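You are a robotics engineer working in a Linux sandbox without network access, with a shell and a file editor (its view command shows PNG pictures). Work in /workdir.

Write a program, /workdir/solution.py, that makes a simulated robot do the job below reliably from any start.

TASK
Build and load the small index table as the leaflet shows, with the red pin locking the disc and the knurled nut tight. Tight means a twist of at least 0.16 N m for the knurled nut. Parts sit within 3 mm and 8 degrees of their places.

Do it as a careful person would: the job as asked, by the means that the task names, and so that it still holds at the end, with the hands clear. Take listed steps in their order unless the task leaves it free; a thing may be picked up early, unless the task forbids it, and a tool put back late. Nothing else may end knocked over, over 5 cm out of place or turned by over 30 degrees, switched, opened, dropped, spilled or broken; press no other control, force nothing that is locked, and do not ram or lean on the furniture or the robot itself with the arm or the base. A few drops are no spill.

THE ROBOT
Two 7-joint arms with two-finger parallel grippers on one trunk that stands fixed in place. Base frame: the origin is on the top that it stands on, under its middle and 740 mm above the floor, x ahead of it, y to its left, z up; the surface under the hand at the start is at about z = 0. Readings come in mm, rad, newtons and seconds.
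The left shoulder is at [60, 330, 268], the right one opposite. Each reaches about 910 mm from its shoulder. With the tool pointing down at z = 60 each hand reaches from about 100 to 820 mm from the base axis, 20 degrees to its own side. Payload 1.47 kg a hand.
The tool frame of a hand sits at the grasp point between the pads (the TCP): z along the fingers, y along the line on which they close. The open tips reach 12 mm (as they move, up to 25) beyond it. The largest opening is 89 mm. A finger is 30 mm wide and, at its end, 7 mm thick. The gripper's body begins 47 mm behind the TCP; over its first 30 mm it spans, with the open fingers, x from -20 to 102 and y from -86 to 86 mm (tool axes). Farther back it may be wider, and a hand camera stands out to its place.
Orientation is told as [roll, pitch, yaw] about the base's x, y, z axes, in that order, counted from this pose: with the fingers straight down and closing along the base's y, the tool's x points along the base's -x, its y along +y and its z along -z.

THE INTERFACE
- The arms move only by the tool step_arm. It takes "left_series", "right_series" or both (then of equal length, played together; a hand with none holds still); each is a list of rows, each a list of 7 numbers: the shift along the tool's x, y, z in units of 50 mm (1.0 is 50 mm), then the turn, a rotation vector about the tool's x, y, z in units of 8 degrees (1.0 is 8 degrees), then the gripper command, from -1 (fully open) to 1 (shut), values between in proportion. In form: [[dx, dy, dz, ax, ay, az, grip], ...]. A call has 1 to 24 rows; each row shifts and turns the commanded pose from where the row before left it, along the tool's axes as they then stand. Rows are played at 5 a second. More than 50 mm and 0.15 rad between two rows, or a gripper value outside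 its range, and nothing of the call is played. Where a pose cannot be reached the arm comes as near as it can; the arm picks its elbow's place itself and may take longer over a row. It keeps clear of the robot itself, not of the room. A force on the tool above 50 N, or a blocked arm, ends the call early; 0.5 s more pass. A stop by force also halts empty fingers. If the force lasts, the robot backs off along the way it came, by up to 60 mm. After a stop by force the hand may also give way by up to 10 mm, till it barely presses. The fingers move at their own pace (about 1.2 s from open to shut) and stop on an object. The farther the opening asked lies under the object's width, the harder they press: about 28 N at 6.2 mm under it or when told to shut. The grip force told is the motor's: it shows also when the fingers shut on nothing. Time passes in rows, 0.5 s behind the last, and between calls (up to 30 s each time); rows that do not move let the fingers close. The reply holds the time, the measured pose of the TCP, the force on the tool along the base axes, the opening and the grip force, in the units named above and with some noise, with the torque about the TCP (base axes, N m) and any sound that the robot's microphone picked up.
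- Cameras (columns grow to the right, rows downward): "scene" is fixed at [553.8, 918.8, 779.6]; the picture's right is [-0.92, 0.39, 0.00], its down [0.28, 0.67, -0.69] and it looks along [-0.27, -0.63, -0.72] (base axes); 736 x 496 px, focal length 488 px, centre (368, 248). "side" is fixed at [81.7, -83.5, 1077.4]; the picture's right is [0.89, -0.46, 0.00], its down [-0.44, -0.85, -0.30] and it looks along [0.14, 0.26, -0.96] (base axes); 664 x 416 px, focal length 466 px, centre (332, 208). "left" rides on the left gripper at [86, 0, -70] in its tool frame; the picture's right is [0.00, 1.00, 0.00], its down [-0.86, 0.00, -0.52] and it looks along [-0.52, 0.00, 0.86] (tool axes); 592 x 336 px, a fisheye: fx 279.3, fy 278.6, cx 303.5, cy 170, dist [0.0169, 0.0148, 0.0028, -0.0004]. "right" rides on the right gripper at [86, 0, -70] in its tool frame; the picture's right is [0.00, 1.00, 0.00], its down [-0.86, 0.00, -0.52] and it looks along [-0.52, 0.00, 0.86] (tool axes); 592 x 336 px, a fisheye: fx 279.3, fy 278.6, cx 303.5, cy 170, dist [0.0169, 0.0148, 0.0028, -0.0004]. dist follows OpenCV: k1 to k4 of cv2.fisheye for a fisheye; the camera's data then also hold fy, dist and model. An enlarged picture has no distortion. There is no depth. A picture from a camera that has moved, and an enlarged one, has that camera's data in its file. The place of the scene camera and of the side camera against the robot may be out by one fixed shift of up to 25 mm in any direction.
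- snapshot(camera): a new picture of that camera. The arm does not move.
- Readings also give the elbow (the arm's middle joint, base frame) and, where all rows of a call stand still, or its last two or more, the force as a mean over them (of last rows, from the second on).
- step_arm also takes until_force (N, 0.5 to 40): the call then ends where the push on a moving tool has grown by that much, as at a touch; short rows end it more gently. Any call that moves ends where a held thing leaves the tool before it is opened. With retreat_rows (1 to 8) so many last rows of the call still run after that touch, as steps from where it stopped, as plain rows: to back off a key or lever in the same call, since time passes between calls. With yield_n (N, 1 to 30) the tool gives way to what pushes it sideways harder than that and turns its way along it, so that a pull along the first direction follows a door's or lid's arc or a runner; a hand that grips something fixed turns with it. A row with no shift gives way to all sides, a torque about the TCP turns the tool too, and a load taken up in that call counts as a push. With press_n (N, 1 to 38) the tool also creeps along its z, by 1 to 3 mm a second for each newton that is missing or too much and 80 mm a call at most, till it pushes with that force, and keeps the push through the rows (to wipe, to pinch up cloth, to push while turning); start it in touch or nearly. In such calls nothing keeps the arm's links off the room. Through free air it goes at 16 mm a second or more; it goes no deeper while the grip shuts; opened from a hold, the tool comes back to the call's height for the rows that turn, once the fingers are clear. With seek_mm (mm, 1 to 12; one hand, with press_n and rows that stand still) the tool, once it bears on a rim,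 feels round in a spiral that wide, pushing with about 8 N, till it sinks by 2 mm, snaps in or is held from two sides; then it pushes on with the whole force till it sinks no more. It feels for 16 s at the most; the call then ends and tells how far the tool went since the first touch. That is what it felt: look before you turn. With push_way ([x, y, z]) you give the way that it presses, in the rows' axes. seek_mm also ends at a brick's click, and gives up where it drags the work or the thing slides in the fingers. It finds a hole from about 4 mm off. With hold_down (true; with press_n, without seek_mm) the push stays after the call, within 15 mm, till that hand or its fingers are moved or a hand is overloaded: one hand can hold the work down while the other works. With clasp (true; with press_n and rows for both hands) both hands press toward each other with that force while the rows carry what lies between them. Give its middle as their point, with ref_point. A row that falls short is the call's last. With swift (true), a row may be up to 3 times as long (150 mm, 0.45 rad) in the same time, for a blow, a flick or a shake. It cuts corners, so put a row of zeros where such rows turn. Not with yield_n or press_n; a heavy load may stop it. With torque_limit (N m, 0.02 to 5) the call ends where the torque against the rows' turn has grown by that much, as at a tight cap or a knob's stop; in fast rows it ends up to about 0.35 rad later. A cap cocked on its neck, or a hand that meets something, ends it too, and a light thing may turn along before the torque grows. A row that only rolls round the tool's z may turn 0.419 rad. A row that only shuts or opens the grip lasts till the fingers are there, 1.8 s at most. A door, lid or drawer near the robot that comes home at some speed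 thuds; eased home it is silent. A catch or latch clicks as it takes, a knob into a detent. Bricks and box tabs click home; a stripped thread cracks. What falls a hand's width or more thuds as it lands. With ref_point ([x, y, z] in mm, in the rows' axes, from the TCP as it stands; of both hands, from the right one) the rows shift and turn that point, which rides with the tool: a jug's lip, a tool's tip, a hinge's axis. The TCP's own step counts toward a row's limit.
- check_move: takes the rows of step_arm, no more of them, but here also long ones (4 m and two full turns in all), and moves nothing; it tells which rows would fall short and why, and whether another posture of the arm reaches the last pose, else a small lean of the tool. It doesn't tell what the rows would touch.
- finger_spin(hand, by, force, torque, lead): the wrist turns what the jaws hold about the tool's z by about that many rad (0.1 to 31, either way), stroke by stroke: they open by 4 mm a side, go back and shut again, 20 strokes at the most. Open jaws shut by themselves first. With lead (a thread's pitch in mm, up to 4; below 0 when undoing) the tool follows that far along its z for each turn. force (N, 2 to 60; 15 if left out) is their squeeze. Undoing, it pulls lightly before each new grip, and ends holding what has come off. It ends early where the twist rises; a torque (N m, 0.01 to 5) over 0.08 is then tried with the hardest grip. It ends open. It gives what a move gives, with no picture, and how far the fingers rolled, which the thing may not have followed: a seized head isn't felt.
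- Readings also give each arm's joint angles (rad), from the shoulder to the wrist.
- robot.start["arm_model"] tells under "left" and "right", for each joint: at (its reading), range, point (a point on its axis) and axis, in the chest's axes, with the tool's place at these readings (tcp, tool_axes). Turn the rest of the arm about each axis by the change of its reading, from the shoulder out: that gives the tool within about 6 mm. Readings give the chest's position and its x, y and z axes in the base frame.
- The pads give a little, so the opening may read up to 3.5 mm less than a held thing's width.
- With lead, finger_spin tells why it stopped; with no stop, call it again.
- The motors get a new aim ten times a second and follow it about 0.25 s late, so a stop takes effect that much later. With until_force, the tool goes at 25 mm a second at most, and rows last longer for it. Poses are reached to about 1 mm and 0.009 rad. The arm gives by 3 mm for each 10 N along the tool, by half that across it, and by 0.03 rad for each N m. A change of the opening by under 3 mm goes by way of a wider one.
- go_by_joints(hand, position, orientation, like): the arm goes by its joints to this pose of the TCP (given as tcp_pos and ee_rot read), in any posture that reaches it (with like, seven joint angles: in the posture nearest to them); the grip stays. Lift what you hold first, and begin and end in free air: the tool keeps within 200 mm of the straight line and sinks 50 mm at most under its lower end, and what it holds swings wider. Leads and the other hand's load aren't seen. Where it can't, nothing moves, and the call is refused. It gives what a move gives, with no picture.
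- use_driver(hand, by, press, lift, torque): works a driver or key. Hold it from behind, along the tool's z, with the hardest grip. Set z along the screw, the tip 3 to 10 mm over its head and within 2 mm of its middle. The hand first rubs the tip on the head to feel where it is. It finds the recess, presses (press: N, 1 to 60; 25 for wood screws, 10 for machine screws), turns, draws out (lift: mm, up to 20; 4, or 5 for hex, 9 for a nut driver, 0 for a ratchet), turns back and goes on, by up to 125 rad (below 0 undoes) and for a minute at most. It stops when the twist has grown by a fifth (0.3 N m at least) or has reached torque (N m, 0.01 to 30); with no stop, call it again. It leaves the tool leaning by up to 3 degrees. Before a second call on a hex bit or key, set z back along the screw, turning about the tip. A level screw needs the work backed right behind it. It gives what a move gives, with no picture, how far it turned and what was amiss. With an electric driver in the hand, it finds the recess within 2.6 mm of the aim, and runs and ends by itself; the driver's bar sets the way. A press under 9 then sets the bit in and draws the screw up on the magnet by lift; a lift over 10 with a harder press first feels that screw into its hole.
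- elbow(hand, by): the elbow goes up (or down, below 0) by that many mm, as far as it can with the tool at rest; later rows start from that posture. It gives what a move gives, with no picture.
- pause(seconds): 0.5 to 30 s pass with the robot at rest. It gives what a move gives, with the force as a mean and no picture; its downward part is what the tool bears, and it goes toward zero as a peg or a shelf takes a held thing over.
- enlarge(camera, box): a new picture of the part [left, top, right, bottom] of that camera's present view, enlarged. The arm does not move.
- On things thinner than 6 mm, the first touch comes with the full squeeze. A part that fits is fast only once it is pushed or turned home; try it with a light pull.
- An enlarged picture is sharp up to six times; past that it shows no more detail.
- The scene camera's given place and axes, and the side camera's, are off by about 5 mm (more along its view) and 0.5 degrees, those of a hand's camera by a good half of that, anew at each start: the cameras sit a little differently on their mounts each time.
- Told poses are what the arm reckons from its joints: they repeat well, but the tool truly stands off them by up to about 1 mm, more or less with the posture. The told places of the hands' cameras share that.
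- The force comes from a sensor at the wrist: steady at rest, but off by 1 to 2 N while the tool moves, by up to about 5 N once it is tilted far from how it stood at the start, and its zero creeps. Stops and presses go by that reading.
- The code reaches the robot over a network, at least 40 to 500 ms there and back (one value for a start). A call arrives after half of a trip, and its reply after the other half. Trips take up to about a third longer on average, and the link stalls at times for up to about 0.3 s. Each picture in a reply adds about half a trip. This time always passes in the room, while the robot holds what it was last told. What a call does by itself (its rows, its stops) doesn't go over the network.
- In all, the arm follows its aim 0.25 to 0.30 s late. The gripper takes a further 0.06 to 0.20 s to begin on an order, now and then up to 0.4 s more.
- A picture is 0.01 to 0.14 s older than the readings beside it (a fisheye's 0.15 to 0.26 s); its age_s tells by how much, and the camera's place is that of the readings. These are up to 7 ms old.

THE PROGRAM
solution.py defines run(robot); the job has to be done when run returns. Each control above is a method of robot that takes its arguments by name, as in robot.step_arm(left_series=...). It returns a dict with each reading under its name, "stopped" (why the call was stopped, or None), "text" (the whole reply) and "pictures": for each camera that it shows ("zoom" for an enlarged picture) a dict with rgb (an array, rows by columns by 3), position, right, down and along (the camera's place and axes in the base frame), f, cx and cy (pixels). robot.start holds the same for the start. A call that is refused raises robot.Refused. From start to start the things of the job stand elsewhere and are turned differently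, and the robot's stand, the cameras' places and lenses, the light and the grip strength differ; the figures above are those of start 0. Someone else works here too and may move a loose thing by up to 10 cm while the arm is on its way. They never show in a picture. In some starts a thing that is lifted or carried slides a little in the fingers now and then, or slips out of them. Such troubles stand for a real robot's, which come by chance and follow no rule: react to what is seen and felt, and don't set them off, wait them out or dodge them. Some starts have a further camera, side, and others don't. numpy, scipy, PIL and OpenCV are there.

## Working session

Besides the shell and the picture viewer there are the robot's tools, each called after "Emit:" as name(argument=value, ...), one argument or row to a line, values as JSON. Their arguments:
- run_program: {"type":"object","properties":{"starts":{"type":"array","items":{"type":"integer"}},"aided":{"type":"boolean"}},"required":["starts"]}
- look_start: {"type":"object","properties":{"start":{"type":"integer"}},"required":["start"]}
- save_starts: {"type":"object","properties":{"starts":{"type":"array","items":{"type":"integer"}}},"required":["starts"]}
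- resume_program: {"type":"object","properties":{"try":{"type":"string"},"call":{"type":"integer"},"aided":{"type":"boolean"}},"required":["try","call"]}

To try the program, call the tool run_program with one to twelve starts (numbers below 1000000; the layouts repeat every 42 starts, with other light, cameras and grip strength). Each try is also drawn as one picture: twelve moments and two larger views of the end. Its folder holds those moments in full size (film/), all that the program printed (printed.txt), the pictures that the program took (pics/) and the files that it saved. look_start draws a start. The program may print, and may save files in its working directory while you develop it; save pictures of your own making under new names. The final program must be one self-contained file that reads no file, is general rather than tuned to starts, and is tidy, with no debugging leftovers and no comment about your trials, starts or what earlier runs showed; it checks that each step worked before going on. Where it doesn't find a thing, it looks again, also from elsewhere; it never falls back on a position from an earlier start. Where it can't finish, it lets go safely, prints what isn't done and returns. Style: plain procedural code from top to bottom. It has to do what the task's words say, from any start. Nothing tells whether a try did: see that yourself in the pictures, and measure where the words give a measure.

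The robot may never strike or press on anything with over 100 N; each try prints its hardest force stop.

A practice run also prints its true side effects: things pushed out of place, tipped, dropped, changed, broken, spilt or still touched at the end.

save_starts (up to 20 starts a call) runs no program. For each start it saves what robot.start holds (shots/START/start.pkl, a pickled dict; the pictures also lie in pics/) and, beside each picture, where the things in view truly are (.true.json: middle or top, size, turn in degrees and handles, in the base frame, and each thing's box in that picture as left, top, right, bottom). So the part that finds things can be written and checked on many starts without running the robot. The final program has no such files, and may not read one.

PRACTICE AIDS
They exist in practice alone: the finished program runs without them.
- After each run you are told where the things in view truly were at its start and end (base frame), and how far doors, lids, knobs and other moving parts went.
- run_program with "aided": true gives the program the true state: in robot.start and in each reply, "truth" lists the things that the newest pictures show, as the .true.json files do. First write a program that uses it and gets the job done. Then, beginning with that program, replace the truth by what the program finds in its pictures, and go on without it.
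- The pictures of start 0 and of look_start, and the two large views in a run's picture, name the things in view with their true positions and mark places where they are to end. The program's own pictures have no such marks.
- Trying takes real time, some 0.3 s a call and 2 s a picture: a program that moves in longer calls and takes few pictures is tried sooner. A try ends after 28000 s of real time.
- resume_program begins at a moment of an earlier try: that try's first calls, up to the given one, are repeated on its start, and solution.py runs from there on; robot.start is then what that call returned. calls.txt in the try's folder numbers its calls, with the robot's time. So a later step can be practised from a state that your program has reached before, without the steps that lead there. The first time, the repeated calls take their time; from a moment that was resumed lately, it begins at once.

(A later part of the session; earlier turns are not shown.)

```bash
cd /workdir && cut -c1-260 runs/014_start0/log.txt
```

```text
[23 41s] stock nest(475,200) block(434,361) nest(87,98) disc(403,497) nest(313,-7) arm(480,103) piece(124,-23) bush(173,249) cover(358,668) nest(119,178) bearing(184,396) spacer(195,537) sensor(397,34) nut(186,639) piece(231,-56) piece(395,-24) holder(450,-87)
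[42 99s] cal left [ 2.53  0.84 -1.35] [-0.17 -0.13 -0.07]
[46 109s]   check: right hand would fall short: row 21, 22, 23 (row 21: the arm would meet the other arm; short by 65.0 mm and 0.
[62 134s] cal right [ 1.27  0.05 -7.66] [-0.33 -0.01 -0.05]
[62 134s] stock nest(475,201) nest(313,-7) block(434,361) nest(86,98) arm(480,104) disc(403,497) piece(122,-23) bush(172,250) cover(358,669) nest(118,179) sensor(397,35) bearing(183,396) spacer(194,538) nut(186,639) piece(229,-55) holder(450,-87) base(306,204)
[62 134s] == 0 lock block
[68 176s]  plan block [434. 361.] left relay=False w=26 pick [375.   5. 148.   0.] c=0.0 drop [250. -38. 308.  -0.] c=0.9 price=1.3 held=[-0.  34.8]
[71 183s]   take v001 block 1.00 [-1.68  0.33  0.09] [ 0.   -0.    0.73]
[73 188s]   sink to 0 left -0.4 xy [-0.77 -0.44] F [ 0.1 -0.6  0. ]
[78 196s]   held v002 1.00 [-0.28 -0.02  0.07] [-0.    0.    0.19] w 26.0
[78 196s]   measure_seat v002 base 0.97 [-0.58  0.47  0.69] [-0.   -0.   -0.04]
[80 201s]   sink to 12 left 11.9 xy [ 0.12 -0.22] F [-0.1 -0.5  0. ]
[81 203s]   stop: stopped in row 6 (left hand): the force on the tool changed by as much as was asked; the c [ 0.3 -1.   0.2] w 26.0 
[81 203s]   sink to -2.5 left 7.0 xy [ 0.42 -0.92] F [ 0.3 -1.   0.2]
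[82 207s]   step_arm {'press_n': 10, 'seek_mm': 4, 'push_way': [-0.001999998666666933, -0.001999994666670933, 0.9999960000053334]} stopped in row 2 (left hand): it sank and bears again, or is held from two sides; the commanded pose is now the measured one | le
[87 213s]   is_seated v003 block 1.00 [-0.22  0.6   1.72] [ 0.29 -0.14 -0.06]
[87 213s] == 1 thrust bearing
[89 213s]  plan bearing [183. 396.] left relay=False w=42 pick [148.  28. 182. -22.] c=0.8 drop [275. -22. 217. -22.] c=0.0 price=3.7 held=[ 2.9 30.7]
[92 219s]   take v004 bearing 0.98 [-0.49  0.43 -0.04] [ 0. -0.  0.]
[94 224s]   sink to 0 left -0.1 xy [ 0.49 -0.01] F [ 0.6 -0.5 -0.1]
[99 233s]   held v005 1.00 [-0.65  0.03 -0.29] [-0.   -0.    0.09] w 40.8
[99 233s]   measure_seat v005 base 0.95 [-0.31  0.74  0.6 ] [-0.   0.   0.2]
[101 238s]   sink to 80 left 80.2 xy [0.68 0.51] F [ 0.4 -0.4 -0.7]
[103 248s]   sink to -2.5 left 0.3 xy [-0.52  0.11] F [ 0.  -0.3  3.3]
[108 254s]   is_seated v006 bearing 0.94 [0.16 0.44 0.49] [-0.09  0.44 -0.  ]
[108 254s] == 2 lock bush
[112 263s]   check: right hand would fall short: row 21, 22, 23 (row 21: the arm would meet the other arm; short by 24.0 mm and 0.
[113 263s]   check: right hand would fall short: row 21, 22, 23 (row 21: the arm would meet the other arm; short by 23.0 mm and 0.
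[114 263s]   check: right hand would fall short: row 21, 22, 23 (row 21: the arm would meet the other arm; short by 24.0 mm and 0.
[115 263s]   check: right hand would fall short: row 21, 22, 23 (row 21: the arm would meet the other arm; short by 23.0 mm and 0.
[116 263s]   check: right hand would fall short: row 21, 22, 23 (row 21: the arm would meet the other arm; short by 21.0 mm and 0.
[117 263s]   check: right hand would fall short: row 21, 22, 23 (row 21: the arm would meet the other arm; short by 24.0 mm and 0.
[118 263s]   check: right hand would fall short: row 21, 22, 23 (row 21: the arm would meet the other arm; short by 21.0 mm and 0.
[119 263s]   check: right hand would fall short: row 21, 22, 23 (row 21: the arm would meet the other arm; short by 23.0 mm and 0.
[120 263s]   check: right hand would fall short: row 21, 22, 23 (row 21: the arm would meet the other arm; short by 24.0 mm and 0.
[121 263s]   check: right hand would fall short: row 21, 22, 23 (row 21: the arm would meet the other arm; short by 21.0 mm and 0.
[122 263s]   check: right hand would fall short: row 21, 22, 23 (row 21: the arm would meet the other arm; short by 21.0 mm and 0.
[123 263s]   check: right hand would fall short: row 21, 22, 23 (row 21: the arm would meet the other arm; short by 6.0 mm and 0.0
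[124 263s]   check: right hand would fall short: row 21, 22, 23 (row 21: the arm would meet the other arm; short by 17.0 mm and 0.
[125 263s]   check: right hand would fall short: row 21, 22, 23 (row 21: the arm would meet the other arm; short by 17.0 mm and 0.
[126 263s]   check: right hand would fall short: row 21, 22, 23 (row 21: the arm would meet the other arm; short by 19.0 mm and 0.
[127 263s]   check: right hand would fall short: row 21, 22, 23 (row 21: the arm would meet the other arm; short by 15.0 mm and 0.
[128 263s]   check: right hand would fall short: row 21, 22, 23 (row 21: the arm would meet the other arm; short by 31.0 mm and 0.
[129 263s]   check: right hand would fall short: row 21, 22, 23 (row 21: the arm would meet the other arm; short by 31.0 mm and 0.
[130 263s]   check: right hand would fall short: row 21, 22, 23 (row 21: the arm would meet the other arm; short by 5.0 mm and 0.0
[131 263s]   check: right hand would fall short: row 21, 22, 23 (row 21: the arm would meet the other arm; short by 21.0 mm and 0.
[132 263s]   check: right hand would fall short: row 21, 22, 23 (row 21: the arm would meet the other arm; short by 21.0 mm and 0.
[133 263s]   check: right hand would fall short: row 21, 22, 23 (row 21: the arm would meet the other arm; short by 5.0 mm and 0.0
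[134 263s]   check: right hand would fall short: row 21, 22, 23 (row 21: the arm would meet the other arm; short by 32.0 mm and 0.
[135 263s]   check: right hand would fall short: row 21, 22, 23 (row 21: the arm would meet the other arm; short by 23.0 mm and 0.
[136 263s]   check: right hand would fall short: row 21, 22, 23 (row 21: the arm would meet the other arm; short by 21.0 mm and 0.
[137 263s]   check: right hand would fall short: row 21, 22, 23 (row 21: the arm would meet the other arm; short by 21.0 mm and 0.
[138 263s]   check: right hand would fall short: row 21, 22, 23 (row 21: the arm would meet the other arm; short by 21.0 mm and 0.
[139 263s]   check: right hand would fall short: row 21, 22, 23 (row 21: the arm would meet the other arm; short by 5.0 mm and 0.0
[140 263s]   check: right hand would fall short: row 21, 22, 23 (row 21: the arm would meet the other arm; short by 29.0 mm and 0.
[141 263s]   check: right hand would fall short: row 21, 22, 23 (row 21: the arm would meet the other arm; short by 31.0 mm and 0.
[142 263s]   check: right hand would fall short: row 21, 22, 23 (row 21: the arm would meet the other arm; short by 16.0 mm and 0.
[143 263s]   check: right hand would fall short: row 21, 22, 23 (row 21: the arm would meet the other arm; short by 18.0 mm and 0.
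[144 263s]   check: right hand would fall short: row 21, 22, 23 (row 21: the arm would meet the other arm; short by 8.0 mm and 0.0
[145 263s]   check: right hand would fall short: row 21, 22, 23 (row 21: the arm would meet the other arm; short by 27.0 mm and 0.
[146 263s]   check: right hand would fall short: row 21, 22, 23 (row 21: the arm would meet the other arm; short by 21.0 mm and 0.
[147 263s]   check: right hand would fall short: row 21, 22, 23 (row 21: the arm would meet the other arm; short by 20.0 mm and 0.
[148 263s]   check: right hand would fall short: row 21, 22, 23 (row 21: the arm would meet the other arm; short by 29.0 mm and 0.
[149 263s]   check: right hand would fall short: row 21, 22, 23 (row 21: the arm would meet the other arm; short by 5.0 mm and 0.0
[150 263s]   check: right hand would fall short: row 21, 22, 23 (row 21: the arm would meet the other arm; short by 10.0 mm and 0.
[151 263s]   check: right hand would fall short: row 21, 22, 23 (row 21: the arm would meet the other arm; short by 25.0 mm and 0.
[152 263s]   check: right hand would fall short: row 21, 22, 23 (row 21: the arm would meet the other arm; short by 23.0 mm and 0.
[153 263s]   check: right hand would fall short: row 21, 22, 23 (row 21: the arm would meet the other arm; short by 5.0 mm and 0.0
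[154 263s]   check: right hand would fall short: row 21, 22, 23 (row 21: the arm would meet the other arm; short by 13.0 mm and 0.
[155 263s]   check: right hand would fall short: row 21, 22, 23 (row 21: the arm would meet the other arm; short by 21.0 mm and 0.
[156 263s]   check: right hand would fall short: row 21, 22, 23 (row 21: the arm would meet the other arm; short by 17.0 mm and 0.
[157 263s]   check: right hand would fall short: row 21, 22, 23 (row 21: the arm would meet the other arm; short by 26.0 mm and 0.
[158 263s]   check: right hand would fall short: row 21, 22, 23 (row 21: the arm would meet the other arm; short by 16.0 mm and 0.
[159 263s]   check: right hand would fall short: row 21, 22, 23 (row 21: the arm would meet the other arm; short by 26.0 mm and 0.
[160 263s]   check: right hand would fall short: row 21, 22, 23 (row 21: the arm would meet the other arm; short by 14.0 mm and 0.
[161 263s]   check: right hand would fall short: row 21, 22, 23 (row 21: the arm would meet the other arm; short by 30.0 mm and 0.
[162 263s]   check: right hand would fall short: row 21, 22, 23 (row 21: the arm would meet the other arm; short by 23.0 mm and 0.
[163 263s]   check: right hand would fall short: row 21, 22, 23 (row 21: the arm would meet the other arm; short by 12.0 mm and 0.
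[164 263s]   check: right hand would fall short: row 21, 22, 23 (row 21: the arm would meet the other arm; short by 10.0 mm and 0.
[165 263s]   check: right hand would fall short: row 21, 22, 23 (row 21: the arm would meet the other arm; short by 25.0 mm and 0.
[166 263s]   check: right hand would fall short: row 22 (row 22: the arm would meet the other arm; short by 42.0 mm and 0.0 rad; a
[167 263s]   check: right hand would fall short: row 22 (row 22: the arm would meet the other arm; short by 17.0 mm and 0.0 rad; a
[168 263s]   check: right hand would fall short: row 22, 23 (row 22: the arm would meet the other arm; short by 38.0 mm and 0.0 ra
[169 263s]   check: right hand would fall short: row 21, 22, 23 (row 21: the arm would meet the other arm; short by 3.0 mm and 0.0
[170 263s]   check: right hand would fall short: row 22 (row 22: the arm would meet the other arm; short by 19.0 mm and 0.0 rad; a
[171 263s]   check: right hand would fall short: row 22 (row 22: the arm would meet the other arm; short by 16.0 mm and 0.0 rad; a
[172 263s]   check: right hand would fall short: row 21, 22, 23 (row 21: the arm would meet the other arm; short by 14.0 mm and 0.
[173 263s]   check: right hand would fall short: row 22 (row 22: the arm would meet the other arm; short by 12.0 mm and 0.0 rad; a
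[174 263s]   check: right hand would fall short: row 22, 23 (row 22: the arm would meet the other arm; short by 24.0 mm and 0.0 ra
[175 263s]   check: right hand would fall short: row 22, 23 (row 22: the arm would meet the other arm; short by 25.0 mm and 0.0 ra
[176 263s]   check: right hand would fall short: row 21, 22, 23 (row 21: the arm would meet the other arm; short by 5.0 mm and 0.0
[177 263s]   check: right hand would fall short: row 22 (row 22: the arm would meet the other arm; short by 40.0 mm and 0.0 rad; a
[178 263s]   check: right hand would fall short: row 22, 23 (row 22: the arm would meet the other arm; short by 36.0 mm and 0.0 ra
[179 263s]   check: right hand would fall short: row 21, 22, 23 (row 21: the arm would meet the other arm; short by 24.0 mm and 0.
[180 263s]   check: right hand would fall short: row 22 (row 22: the arm would meet the other arm; short by 16.0 mm and 0.0 rad; a
[181 263s]   check: right hand would fall short: row 21, 22, 23 (row 21: the arm would meet the other arm; short by 42.0 mm and 0.
[182 263s]   check: right hand would fall short: row 22, 23 (row 22: the arm would meet the other arm; short by 46.0 mm and 0.0 ra
[183 263s]   check: right hand would fall short: row 21, 22, 23 (row 21: the arm would meet the other arm; short by 21.0 mm and 0.
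[184 263s]   check: right hand would fall short: row 21, 22, 23 (row 21: the arm would meet the other arm; short by 21.0 mm and 0.
[185 263s]   check: right hand would fall short: row 22, 23 (row 22: the arm would meet the other arm; short by 26.0 mm and 0.0 ra
[186 263s]   check: right hand would fall short: row 21, 22, 23 (row 21: the arm would meet the other arm; short by 73.0 mm and 0.
[187 263s]   check: right hand would fall short: row 21, 22, 23 (row 21: the arm would meet the other arm; short by 9.0 mm and 0.0
[188 263s]   check: right hand would fall short: row 21, 22, 23 (row 21: the arm would meet the other arm; short by 63.0 mm and 0.
[189 263s]   check: right hand would fall short: row 22 (row 22: the arm would meet the other arm; short by 50.0 mm and 0.0 rad; a
[191 263s]   check: right hand would fall short: row 21, 22, 23 (row 21: the arm would meet the other arm; short by 20.0 mm and 0.
[192 263s]   check: right hand would fall short: row 21, 22, 23 (row 21: the arm would meet the other arm; short by 16.0 mm and 0.
[193 263s]   check: right hand would fall short: row 21, 22, 23 (row 21: the arm would meet the other arm; short by 6.0 mm and 0.0
[194 263s]   check: right hand would fall short: row 22, 23 (row 22: the arm would meet the other arm; short by 31.0 mm and 0.0 ra
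[197 263s]   check: right hand would fall short: row 21, 22, 23 (row 21: the arm would meet the other arm; short by 23.0 mm and 0.
[198 263s]   check: right hand would fall short: row 21, 22, 23 (row 21: the arm would meet the other arm; short by 23.0 mm and 0.
[199 263s]   check: right hand would fall short: row 21, 22, 23 (row 21: the arm would meet the other arm; short by 24.0 mm and 0.
[200 263s]   check: right hand would fall short: row 21, 22, 23 (row 21: the arm would meet the other arm; short by 23.0 mm and 0.
[201 263s]   check: right hand would fall short: row 21, 22, 23 (row 21: the arm would meet the other arm; short by 24.0 mm and 0.
[202 263s]   check: right hand would fall short: row 21, 22, 23 (row 21: the arm would meet the other arm; short by 24.0 mm and 0.
[203 263s]   check: right hand would fall short: row 21, 22, 23 (row 21: the arm would meet the other arm; short by 23.0 mm and 0.
[204 263s]   check: right hand would fall short: row 21, 22, 23 (row 21: the arm would meet the other arm; short by 23.0 mm and 0.
[205 263s]   check: right hand would fall short: row 21, 22, 23 (row 21: the arm would meet the other arm; short by 21.0 mm and 0.
[206 263s]   check: right hand would fall short: row 21, 22, 23 (row 21: the arm would meet the other arm; short by 21.0 mm and 0.
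[207 263s]   check: right hand would fall short: row 21, 22, 23 (row 21: the arm would meet the other arm; short by 23.0 mm and 0.
[208 263s]   check: right hand would fall short: row 21, 22, 23 (row 21: the arm would meet the other arm; short by 21.0 mm and 0.
[209 263s]   check: right hand would fall short: row 21, 22, 23 (row 21: the arm would meet the other arm; short by 24.0 mm and 0.
< truncated lines 123-130 >
... the arm would meet the other arm; short by 21.0 mm and 0.
[218 263s]   check: right hand would fall short: row 21, 22, 23 (row 21: the arm would meet the other arm; short by 21.0 mm and 0.
[219 263s]   check: right hand would fall short: row 21, 22, 23 (row 21: the arm would meet the other arm; short by 31.0 mm and 0.
[220 263s]   check: right hand would fall short: row 21, 22, 23 (row 21: the arm would meet the other arm; short by 14.0 mm and 0.
[221 263s]   check: right hand would fall short: row 21, 22, 23 (row 21: the arm would meet the other arm; short by 31.0 mm and 0.
[222 263s]   check: right hand would fall short: row 21, 22, 23 (row 21: the arm would meet the other arm; short by 17.0 mm and 0.
[223 263s]   check: right hand would fall short: row 21, 22, 23 (row 21: the arm would meet the other arm; short by 17.0 mm and 0.
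[224 263s]   check: right hand would fall short: row 21, 22, 23 (row 21: the arm would meet the other arm; short by 5.0 mm and 0.0
[225 263s]   check: right hand would fall short: row 21, 22, 23 (row 21: the arm would meet the other arm; short by 19.0 mm and 0.
[226 263s]   check: right hand would fall short: row 21, 22, 23 (row 21: the arm would meet the other arm; short by 6.0 mm and 0.0
[227 263s]   check: right hand would fall short: row 21, 22, 23 (row 21: the arm would meet the other arm; short by 31.0 mm and 0.
[228 263s]   check: right hand would fall short: row 21, 22, 23 (row 21: the arm would meet the other arm; short by 5.0 mm and 0.0
[229 263s]   check: right hand would fall short: row 21, 22, 23 (row 21: the arm would meet the other arm; short by 31.0 mm and 0.
[230 263s]   check: right hand would fall short: row 21, 22, 23 (row 21: the arm would meet the other arm; short by 15.0 mm and 0.
[231 263s]   check: right hand would fall short: row 21, 22, 23 (row 21: the arm would meet the other arm; short by 17.0 mm and 0.
[232 263s]   check: right hand would fall short: row 21, 22, 23 (row 21: the arm would meet the other arm; short by 17.0 mm and 0.
[233 263s]   check: right hand would fall short: row 21, 22, 23 (row 21: the arm would meet the other arm; short by 19.0 mm and 0.
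[234 263s]   check: right hand would fall short: row 21, 22, 23 (row 21: the arm would meet the other arm; short by 6.0 mm and 0.0
[235 263s]   check: right hand would fall short: row 21, 22, 23 (row 21: the arm would meet the other arm; short by 21.0 mm and 0.
[236 263s]   check: right hand would fall short: row 21, 22, 23 (row 21: the arm would meet the other arm; short by 21.0 mm and 0.
[237 263s]   check: right hand would fall short: row 21, 22, 23 (row 21: the arm would meet the other arm; short by 21.0 mm and 0.
[238 263s]   check: right hand would fall short: row 21, 22, 23 (row 21: the arm would meet the other arm; short by 21.0 mm and 0.
[239 263s]   check: right hand would fall short: row 21, 22, 23 (row 21: the arm would meet the other arm; short by 4.0 mm and 0.0
[240 263s]   check: right hand would fall short: row 21, 22, 23 (row 21: the arm would meet the other arm; short by 5.0 mm and 0.0
[241 263s]   check: right hand would fall short: row 21, 22, 23 (row 21: the arm would meet the other arm; short by 32.0 mm and 0.
[242 263s]   check: right hand would fall short: row 21, 22, 23 (row 21: the arm would meet the other arm; short by 32.0 mm and 0.
[243 263s]   check: right hand would fall short: row 21, 22, 23 (row 21: the arm would meet the other arm; short by 21.0 mm and 0.
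[244 263s]   check: right hand would fall short: row 21, 22, 23 (row 21: the arm would meet the other arm; short by 23.0 mm and 0.
[246 263s]  plan bush [172. 250.] right relay=True w=21 pick [585.  79. 191.  12.] c=0.0 drop [394.  70. 290.  12.] c=0.0 price=2.2 held=[-2.3 35.8]
[251 302s]   take v007 bush 0.97 [-0.85 -0.33 -0.24] [-0. -0. -0.]
[253 307s]   sink to 0 left -0.0 xy [-0.91  0.29] F [ 0.6 -0.6  0.4]
[257 317s]   sink to 12 left 11.7 xy [-0.18 -0.3 ] F [ 0.4 -0.6  0.3]
[258 320s]   stop: stopped in row 11 (right hand): the force on the tool changed by as much as was asked; the [ 0.4 -0.4  0.4] w 20.8 
[258 320s]   sink to -2 left -0.2 xy [0.12 0.2 ] F [ 0.4 -0.4  0.4]
[262 323s]  plan bush [190.  40.] right relay=False w=21 pick [392.  71. 274.   0.] c=0.0 drop [542.  69. 291.  -0.] c=0.0 price=0.0 held=[ 0.  40.7]
[265 326s]   take v008 bush 1.00 [-0.96 -0.55 -0.03] [ 0.  0. -0.]
[267 330s]   sink to 0 left -0.3 xy [ 0.3  -0.08] F [-0.1 -0.6  0.1]
[272 338s]   held v009 0.99 [ 0.03 -0.14  0.15] [-0. -0.  0.] w 20.4
[272 338s]   measure_seat v009 block 1.00 [ 0.06 -0.63  0.09] [ 0.   -0.    0.07]
[274 342s]   sink to 18.5 left 18.3 xy [-0.16  0.  ] F [ 0.2 -0.7  0. ]
[275 344s]   stop: stopped in row 7 (right hand): the force on the tool changed by as much as was asked; the  [ 0.9 -0.7  0.9] w 20.4 
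[275 344s]   sink to -2.5 left 13.4 xy [0.04 0.4 ] F [ 0.9 -0.7  0.9]
[276 350s]   step_arm {'press_n': 10, 'seek_mm': 4, 'push_way': [-0.0019999986666669333, -0.001999994666670933, 0.9999960000053334]} stopped in row 2 (right hand): it sank and bears again, or is held from two sides; the commanded pose is now the measured one |
[281 356s]   is_seated v010 bush 1.00 [-0.12  0.84  0.56] [-0.07 -0.11 -0.  ]
[281 356s] == 3 spindle spacer
[286 371s]  plan spacer [194. 538.] left relay=False w=28 pick [248.  57. 213.   0.] c=0.7 drop [268. -23. 158.  -0.] c=0.4 price=1.5 held=[ 0.  28.7]
[289 376s]   take v011 spacer 1.00 [-1.41  0.72  0.39] [-0. -0.  0.]
[291 382s]   sink to 0 left 0.1 xy [0.31 0.55] F [ 0.8 -0.5 -0.6]
[297 392s]   held v012 1.00 [-1.7   0.    0.05] [0. 0. 0.] w 26.8
[297 392s]   measure_seat v012 base 0.94 [-1.34  0.64  0.38] [-0.    0.    0.12]
[299 397s]   sink to 66 left 66.1 xy [-0.4   0.04] F [-0.1 -0.6 -0.2]
[301 405s]   stop: stopped in row 12 (left hand): the force on the tool changed by as much as was asked; the  [ 0.7 -0.1  0.5] w 26.0 
[301 405s]   sink to -2.5 left 0.2 xy [0.1  0.14] F [ 0.7 -0.1  0.5]
[306 410s]   is_seated v013 spacer 0.99 [-0.2  -0.22  0.44] [0.36 0.15 0.  ]
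[306 410s] == 4 index disc
[308 410s]  plan disc [403. 497.] left relay=False w=43 pick [381.  26. 148.   0.] c=0.0 drop [268. -23. 278.   0.] c=0.0 price=0.0 held=[ 0.  33.5]
[312 418s]   measure_seat v014 base 0.94 [-0.99  0.51  0.04] [-0.   -0.    0.12]
[314 423s]   take v015 disc 0.95 [-1.17  0.58  0.44] [-0.    0.   -0.01]
[316 429s]   sink to 0 left 0.4 xy [ 0.37 -0.35] F [-0.1 -0.2 -0.4]
[322 437s]   held v016 0.98 [ 0.53  0.02 -0.8 ] [ 0.  -0.   0.1] w 42.4
[324 442s]   sink to 50 left 49.8 xy [-0.28  0.07] F [ 0.1  0.  -5.2]
[326 449s]   sink to -2.5 left 1.1 xy [0.52 0.27] F [-0.5  0.   1.5]
[330 456s]   is_seated v017 disc 0.99 [-0.27  0.08  0.59] [-0.12 -0.19  0.22]
[330 456s] == 5 red pin
[332 456s]  plan pin [ 325. -147.] left relay=False w=22 pick [530. -59. 308. -22.] c=0.3 drop [253. -43. 283.  68.] c=0.0 price=1.0 held=[-39.3  37.4]
[335 462s]   take v018 pin 0.99 [-1.77  0.09  0.18] [-0.    0.   -4.81]
[337 468s]   sink to 0 left 0.5 xy [-0.85 -0.59] F [ 0.1 -0.5 -0.9]
[343 478s]   held v019 1.00 [ 0.28 -0.01 -0.24] [ 0.   -0.    0.05] w 22.0
[343 478s]   measure_seat v019 disc 0.98 [-1.69 -2.72 -0.03] [ 0.    0.   -0.23]
[345 482s]   sink to 28 left 28.5 xy [-0.53  0.54] F [-1.7 -0.4  2. ]
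[346 487s]   sink to -2.5 left -2.3 xy [0.77 0.34] F [-0.3  1.9  4.6]
[351 491s]   is_seated v020 pin 0.91 [0.63 0.79 4.68] [ 0.02 -0.04 -0.  ]
[351 491s]  FAIL is_seated
[353 491s]  plan pin [254. 173.] left relay=False w=22 pick [249. -39. 204.   0.] c=0.1 drop [249. -38. 144.   0.] c=0.2 price=0.3 held=[ 0.  57.9]
[356 498s]   take v021 pin 0.96 [ 2.31  1.56 -0.06] [0. 0. 0.]
[358 504s]   sink to 0 left -0.3 xy [ 0.16 -0.25] F [-0.2 -0.4 -0.3]
[363 511s]   held v022 1.00 [-0.61  0.    3.43] [ 0.02  0.   -0.  ] w 22.0
[363 511s]   measure_seat v022 disc 0.92 [0.06 0.38 0.43] [ 0.  -0.  -0.6]
[365 516s]   sink to 28 left 27.8 xy [ 0.11 -0.33] F [ 0.  -0.4 -0.1]
[366 520s]   sink to -2.5 left -0.7 xy [ 0.51 -0.63] F [-1.3  0.6  5. ]
[371 526s]   is_seated v023 pin 0.85 [-0.01  0.08  1.62] [ 0.05  0.09 -0.  ]
[371 526s] == 6 hub cover
[373 526s]  plan cover [358. 669.] left relay=False w=48 pick [451.  49. 296.   0.] c=0.0 drop [268. -23. 263.  -0.] c=0.0 price=0.0 held=[-0.  24.5]
[377 537s]   take v024 cover 1.00 [-2.11  0.49  0.36] [ 0. -0. -0.]
[379 541s]   sink to 0 left -0.7 xy [-0.72  0.14] F [ 0.  -0.5 -0.2]
[385 552s]   held v025 0.99 [-2.66  0.01 -0.26] [-0.  0. -0.] w 48.0
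[385 552s]   measure_seat v025 base 0.89 [-0.23  0.55  0.12] [-0.   -0.    0.73]
[387 557s]   sink to 28 left 27.8 xy [ 0.11 -0.19] F [-0.1 -0.2 -0.2]
[388 561s]   stop: stopped in row 17 (left hand): the force on the tool changed by as much as was asked; the  [-0.6 -0.1  0.8] w 48.0 
[388 561s]   sink to -2.5 left 0.0 xy [ 0.01 -0.49] F [-0.6 -0.1  0.8]
[393 566s]   is_seated v026 cover 1.00 [-0.3   0.15  0.56] [-0.01 -0.09 -0.  ]
[393 566s] == 7 knurled nut
[395 566s]  plan nut [186. 639.] left relay=False w=34 pick [334.  68. 247.   0.] c=0.0 drop [268. -23.  83.   0.] c=0.0 price=0.0 held=[-0.  33.4]
[398 572s]   take v027 nut 0.97 [-1.29  0.37  0.04] [-0. -0. -0.]
[400 578s]   sink to 0 left 0.3 xy [ 0.51 -0.26] F [ 0.1 -0.2  0. ]
[406 591s]   held v028 1.00 [-0.21 -0.06  0.14] [0. 0. 0.] w 32.4
[406 591s]   measure_seat v028 base 1.00 [-1.38  0.99  0.03] [-0.  0. -0.]
[408 595s]   sink to 19 left 19.7 xy [-0.44  0.84] F [-0.1 -0.2 -0.9]
[409 598s]   stop: stopped in row 10 (left hand): the force on the tool changed by as much as was asked; the  [ 0.3 -0.5  0.5] w 32.4 
[409 598s]   sink to 6 left 8.5 xy [0.76 0.24] F [ 0.3 -0.5  0.5]
[410 663s]   finger_spin {'hand': 'left', 'by': 25, 'force': 15, 'torque': 0.3, 'lead': 1.25} None | fingers rolled: 17.628 strokes: 7
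[410 663s] PRINT 5.197947981787735 time_s: 663.3
left_tcp_pos: [304.8, 225.3, 114.7]
left_ee_rot: [-0.009, 0.0, -0.88]
left_force: [-0.2, -0.4, -0.5]
left_mean force: [-0.26, -0.46, -0.43]
left_wrist_torque: [0.06, -0.03, 0.0]
left_width: 49.6
left_gripper_force: 0.0
left_joint angles: [1.239, -0.812, -0.906, 2.845, -0.726, 1.016, -3.061]
left_elbow: [37.1, 522.9, 493.0]
right_tcp_pos: [158.8, -696.9, 330.1]
right_ee_rot: [0.003, -
[411 728s]   finger_spin {'hand': 'left', 'by': 25, 'force': 15, 'torque': 0.3, 'lead': 1.25} None | fingers rolled: 15.708 strokes: 6
[411 728s] PRINT 2.3979479817877376 time_s: 728.1
left_tcp_pos: [304.8, 224.8, 111.9]
left_ee_rot: [0.009, 0.007, -0.873]
left_force: [0.2, -0.8, -0.2]
left_mean force: [0.26, -0.43, -0.35]
left_wrist_torque: [0.12, 0.02, 0.0]
left_width: 48.8
left_gripper_force: 0.1
left_joint angles: [1.225, -0.78, -0.883, 2.85, -0.719, 0.991, -3.053]
left_elbow: [37.0, 514.9, 500.1]
right_tcp_pos: [158.8, -696.9, 330.1]
right_ee_rot: [0.003, -0.0
[412 774s]   finger_spin {'hand': 'left', 'by': 25, 'force': 15, 'torque': 0.3, 'lead': 1.25} the twist at the wrist rose to the torque asked for | fingers rolled: 4.049 strokes: 5 stopped: the twist at the wrist rose to the torque asked for
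[412 774s] PRINT 1.6979479817877348 time_s: 773.7
left_tcp_pos: [305.2, 224.5, 111.2]
left_ee_rot: [-0.002, -0.005, 1.819]
left_force: [0.5, -0.7, -0.8]
left_mean force: [0.39, -0.63, -0.56]
left_wrist_torque: [0.11, 0.06, 0.01]
left_width: 48.4
left_gripper_force: 0.1
left_joint angles: [0.627, -0.55, -0.244, 2.896, -0.185, 0.794, -0.775]
left_elbow: [-22.0, 404.8, 543.9]
right_tcp_pos: [158.8, -696.9, 330.1]
right_ee_rot: [0.003, 
[417 780s]   is_seated v029 nut 1.00 [ 0.08 -0.12  0.81] [ 0.5  -0.29  0.01]
[417 780s] == 8 nest block 1
[419 780s]  plan nest [475. 201.] left relay=False w=50 pick [425. -19. 240.   0.] c=4.5 drop [304. -36. 307.  -0.] c=2.8 price=10.4 held=[19.  25.1]
[423 788s]   take v030 nest 1.00 [-1.24  0.77  0.6 ] [-0.    0.   -0.02]
[425 794s]   sink to 0 left -0.4 xy [ 0.45 -0.57] F [ 0.2 -0.6 -0.6]
[430 802s]   held v031 0.95 [1.28 0.04 0.14] [-0.  -0.   0.1] w 50.0
[430 802s]   measure_seat v031 disc 0.91 [0.74 0.22 0.2 ] [ 0.   -0.   -0.62]
[432 807s]   sink to 13 left 13.0 xy [0.07 0.17] F [-0.5 -0.8 -0.5]
[433 810s]   sink to -2.5 left 0.5 xy [0.97 0.07] F [-1.1 -0.1  4.6]
[438 815s]   is_seated v032 nest 1.00 [-0.04 -0.    0.55] [-0.22 -0.01  0.  ]
[438 815s] == 9 nest block 2
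[440 815s]  plan nest [313.  -7.] left relay=False w=50 pick [421. -53. 295.   0.] c=0.0 drop [319. -19. 199.  -0.] c=0.4 price=0.4 held=[-0.  25.1]
[443 819s]   take v033 nest 1.00 [-0.64  0.66  0.37] [-0.    0.   -0.02]
[445 824s]   sink to 0 left 0.4 xy [-0.11  0.17] F [ 0.1 -0.7 -0.5]
[450 833s]   held v034 0.96 [ 0.15  0.01 -0.09] [-0.  -0.   0.1] w 50.0
[450 833s]   measure_seat v034 disc 0.95 [0.11 0.22 0.35] [-0.    0.   -0.27]
[452 838s]   sink to 13 left 12.6 xy [0.44 0.46] F [ 0.1 -0.2 -1. ]
[453 840s]   sink to -2.5 left -0.1 xy [1.04 0.26] F [ 0.3 -0.9  2.7]
[458 845s]   is_seated v035 nest 1.00 [0.52 0.02 0.61] [-0.09 -0.04  0.02]
[458 845s] == 10 nest block 3
[460 845s]  plan nest [118. 179.] left relay=False w=50 pick [170. -70. 168. -22.] c=0.0 drop [248. -10. 280. -22.] c=0.8 price=3.7 held=[ 3.  30.1]
[463 852s]   take v036 nest 1.00 [-1.59 -0.72  0.55] [0.   0.   0.09]
[465 856s]   sink to 0 left 0.6 xy [-0.12  0.34] F [ 0.  -0.6  1. ]
[471 869s]   held v037 1.00 [-0.15  0.01  0.13] [ 0.   -0.   -0.08] w 50.0
[471 869s]   measure_seat v037 disc 0.96 [0.41 1.1  0.31] [-0.   -0.   -0.16]
[473 873s]   sink to 13 left 13.1 xy [-0.38  0.28] F [ 0.7 -0.8 -1.5]
[474 876s]   sink to -2.5 left 0.1 xy [0.72 0.78] F [-1.3 -1.4  4.2]
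[479 882s]   is_seated v038 nest 1.00 [ 0.12  0.29 -0.13] [-0.43  0.01 -0.19]
[479 882s] == 11 nest block 4
[484 891s]   check: right hand would fall short: row 21, 22, 23 (row 21: the arm would meet the other arm; short by 8.0 mm and 0.0
[487 891s]   check: right hand would fall short: row 21, 22, 23 (row 21: the arm would meet the other arm; short by 8.0 mm and 0.0
[489 891s]   check: right hand would fall short: row 22, 23 (row 22: the arm would meet the other arm; short by 42.0 mm and 0.0 ra
[491 891s]   check: right hand would fall short: row 22, 23 (row 22: the arm would meet the other arm; short by 40.0 mm and 0.0 ra
[493 891s]   check: right hand would fall short: row 22, 23 (row 22: the arm would meet the other arm; short by 24.0 mm and 0.0 ra
[495 891s]   check: right hand would fall short: row 21, 22, 23 (row 21: the arm would meet the other arm; short by 8.0 mm and 0.0
[496 891s]   check: right hand would fall short: row 21, 22, 23 (row 21: the arm would meet the other arm; short by 8.0 mm and 0.0
[497 891s]   check: right hand would fall short: row 22, 23 (row 22: the arm would meet the other arm; short by 42.0 mm and 0.0 ra
[498 891s]   check: right hand would fall short: row 22, 23 (row 22: the arm would meet the other arm; short by 40.0 mm and 0.0 ra
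[499 891s]   check: right hand would fall short: row 22, 23 (row 22: the arm would meet the other arm; short by 24.0 mm and 0.0 ra
[499 891s]  plan nest [86. 98.] NONE
[503 900s] END done 11
```

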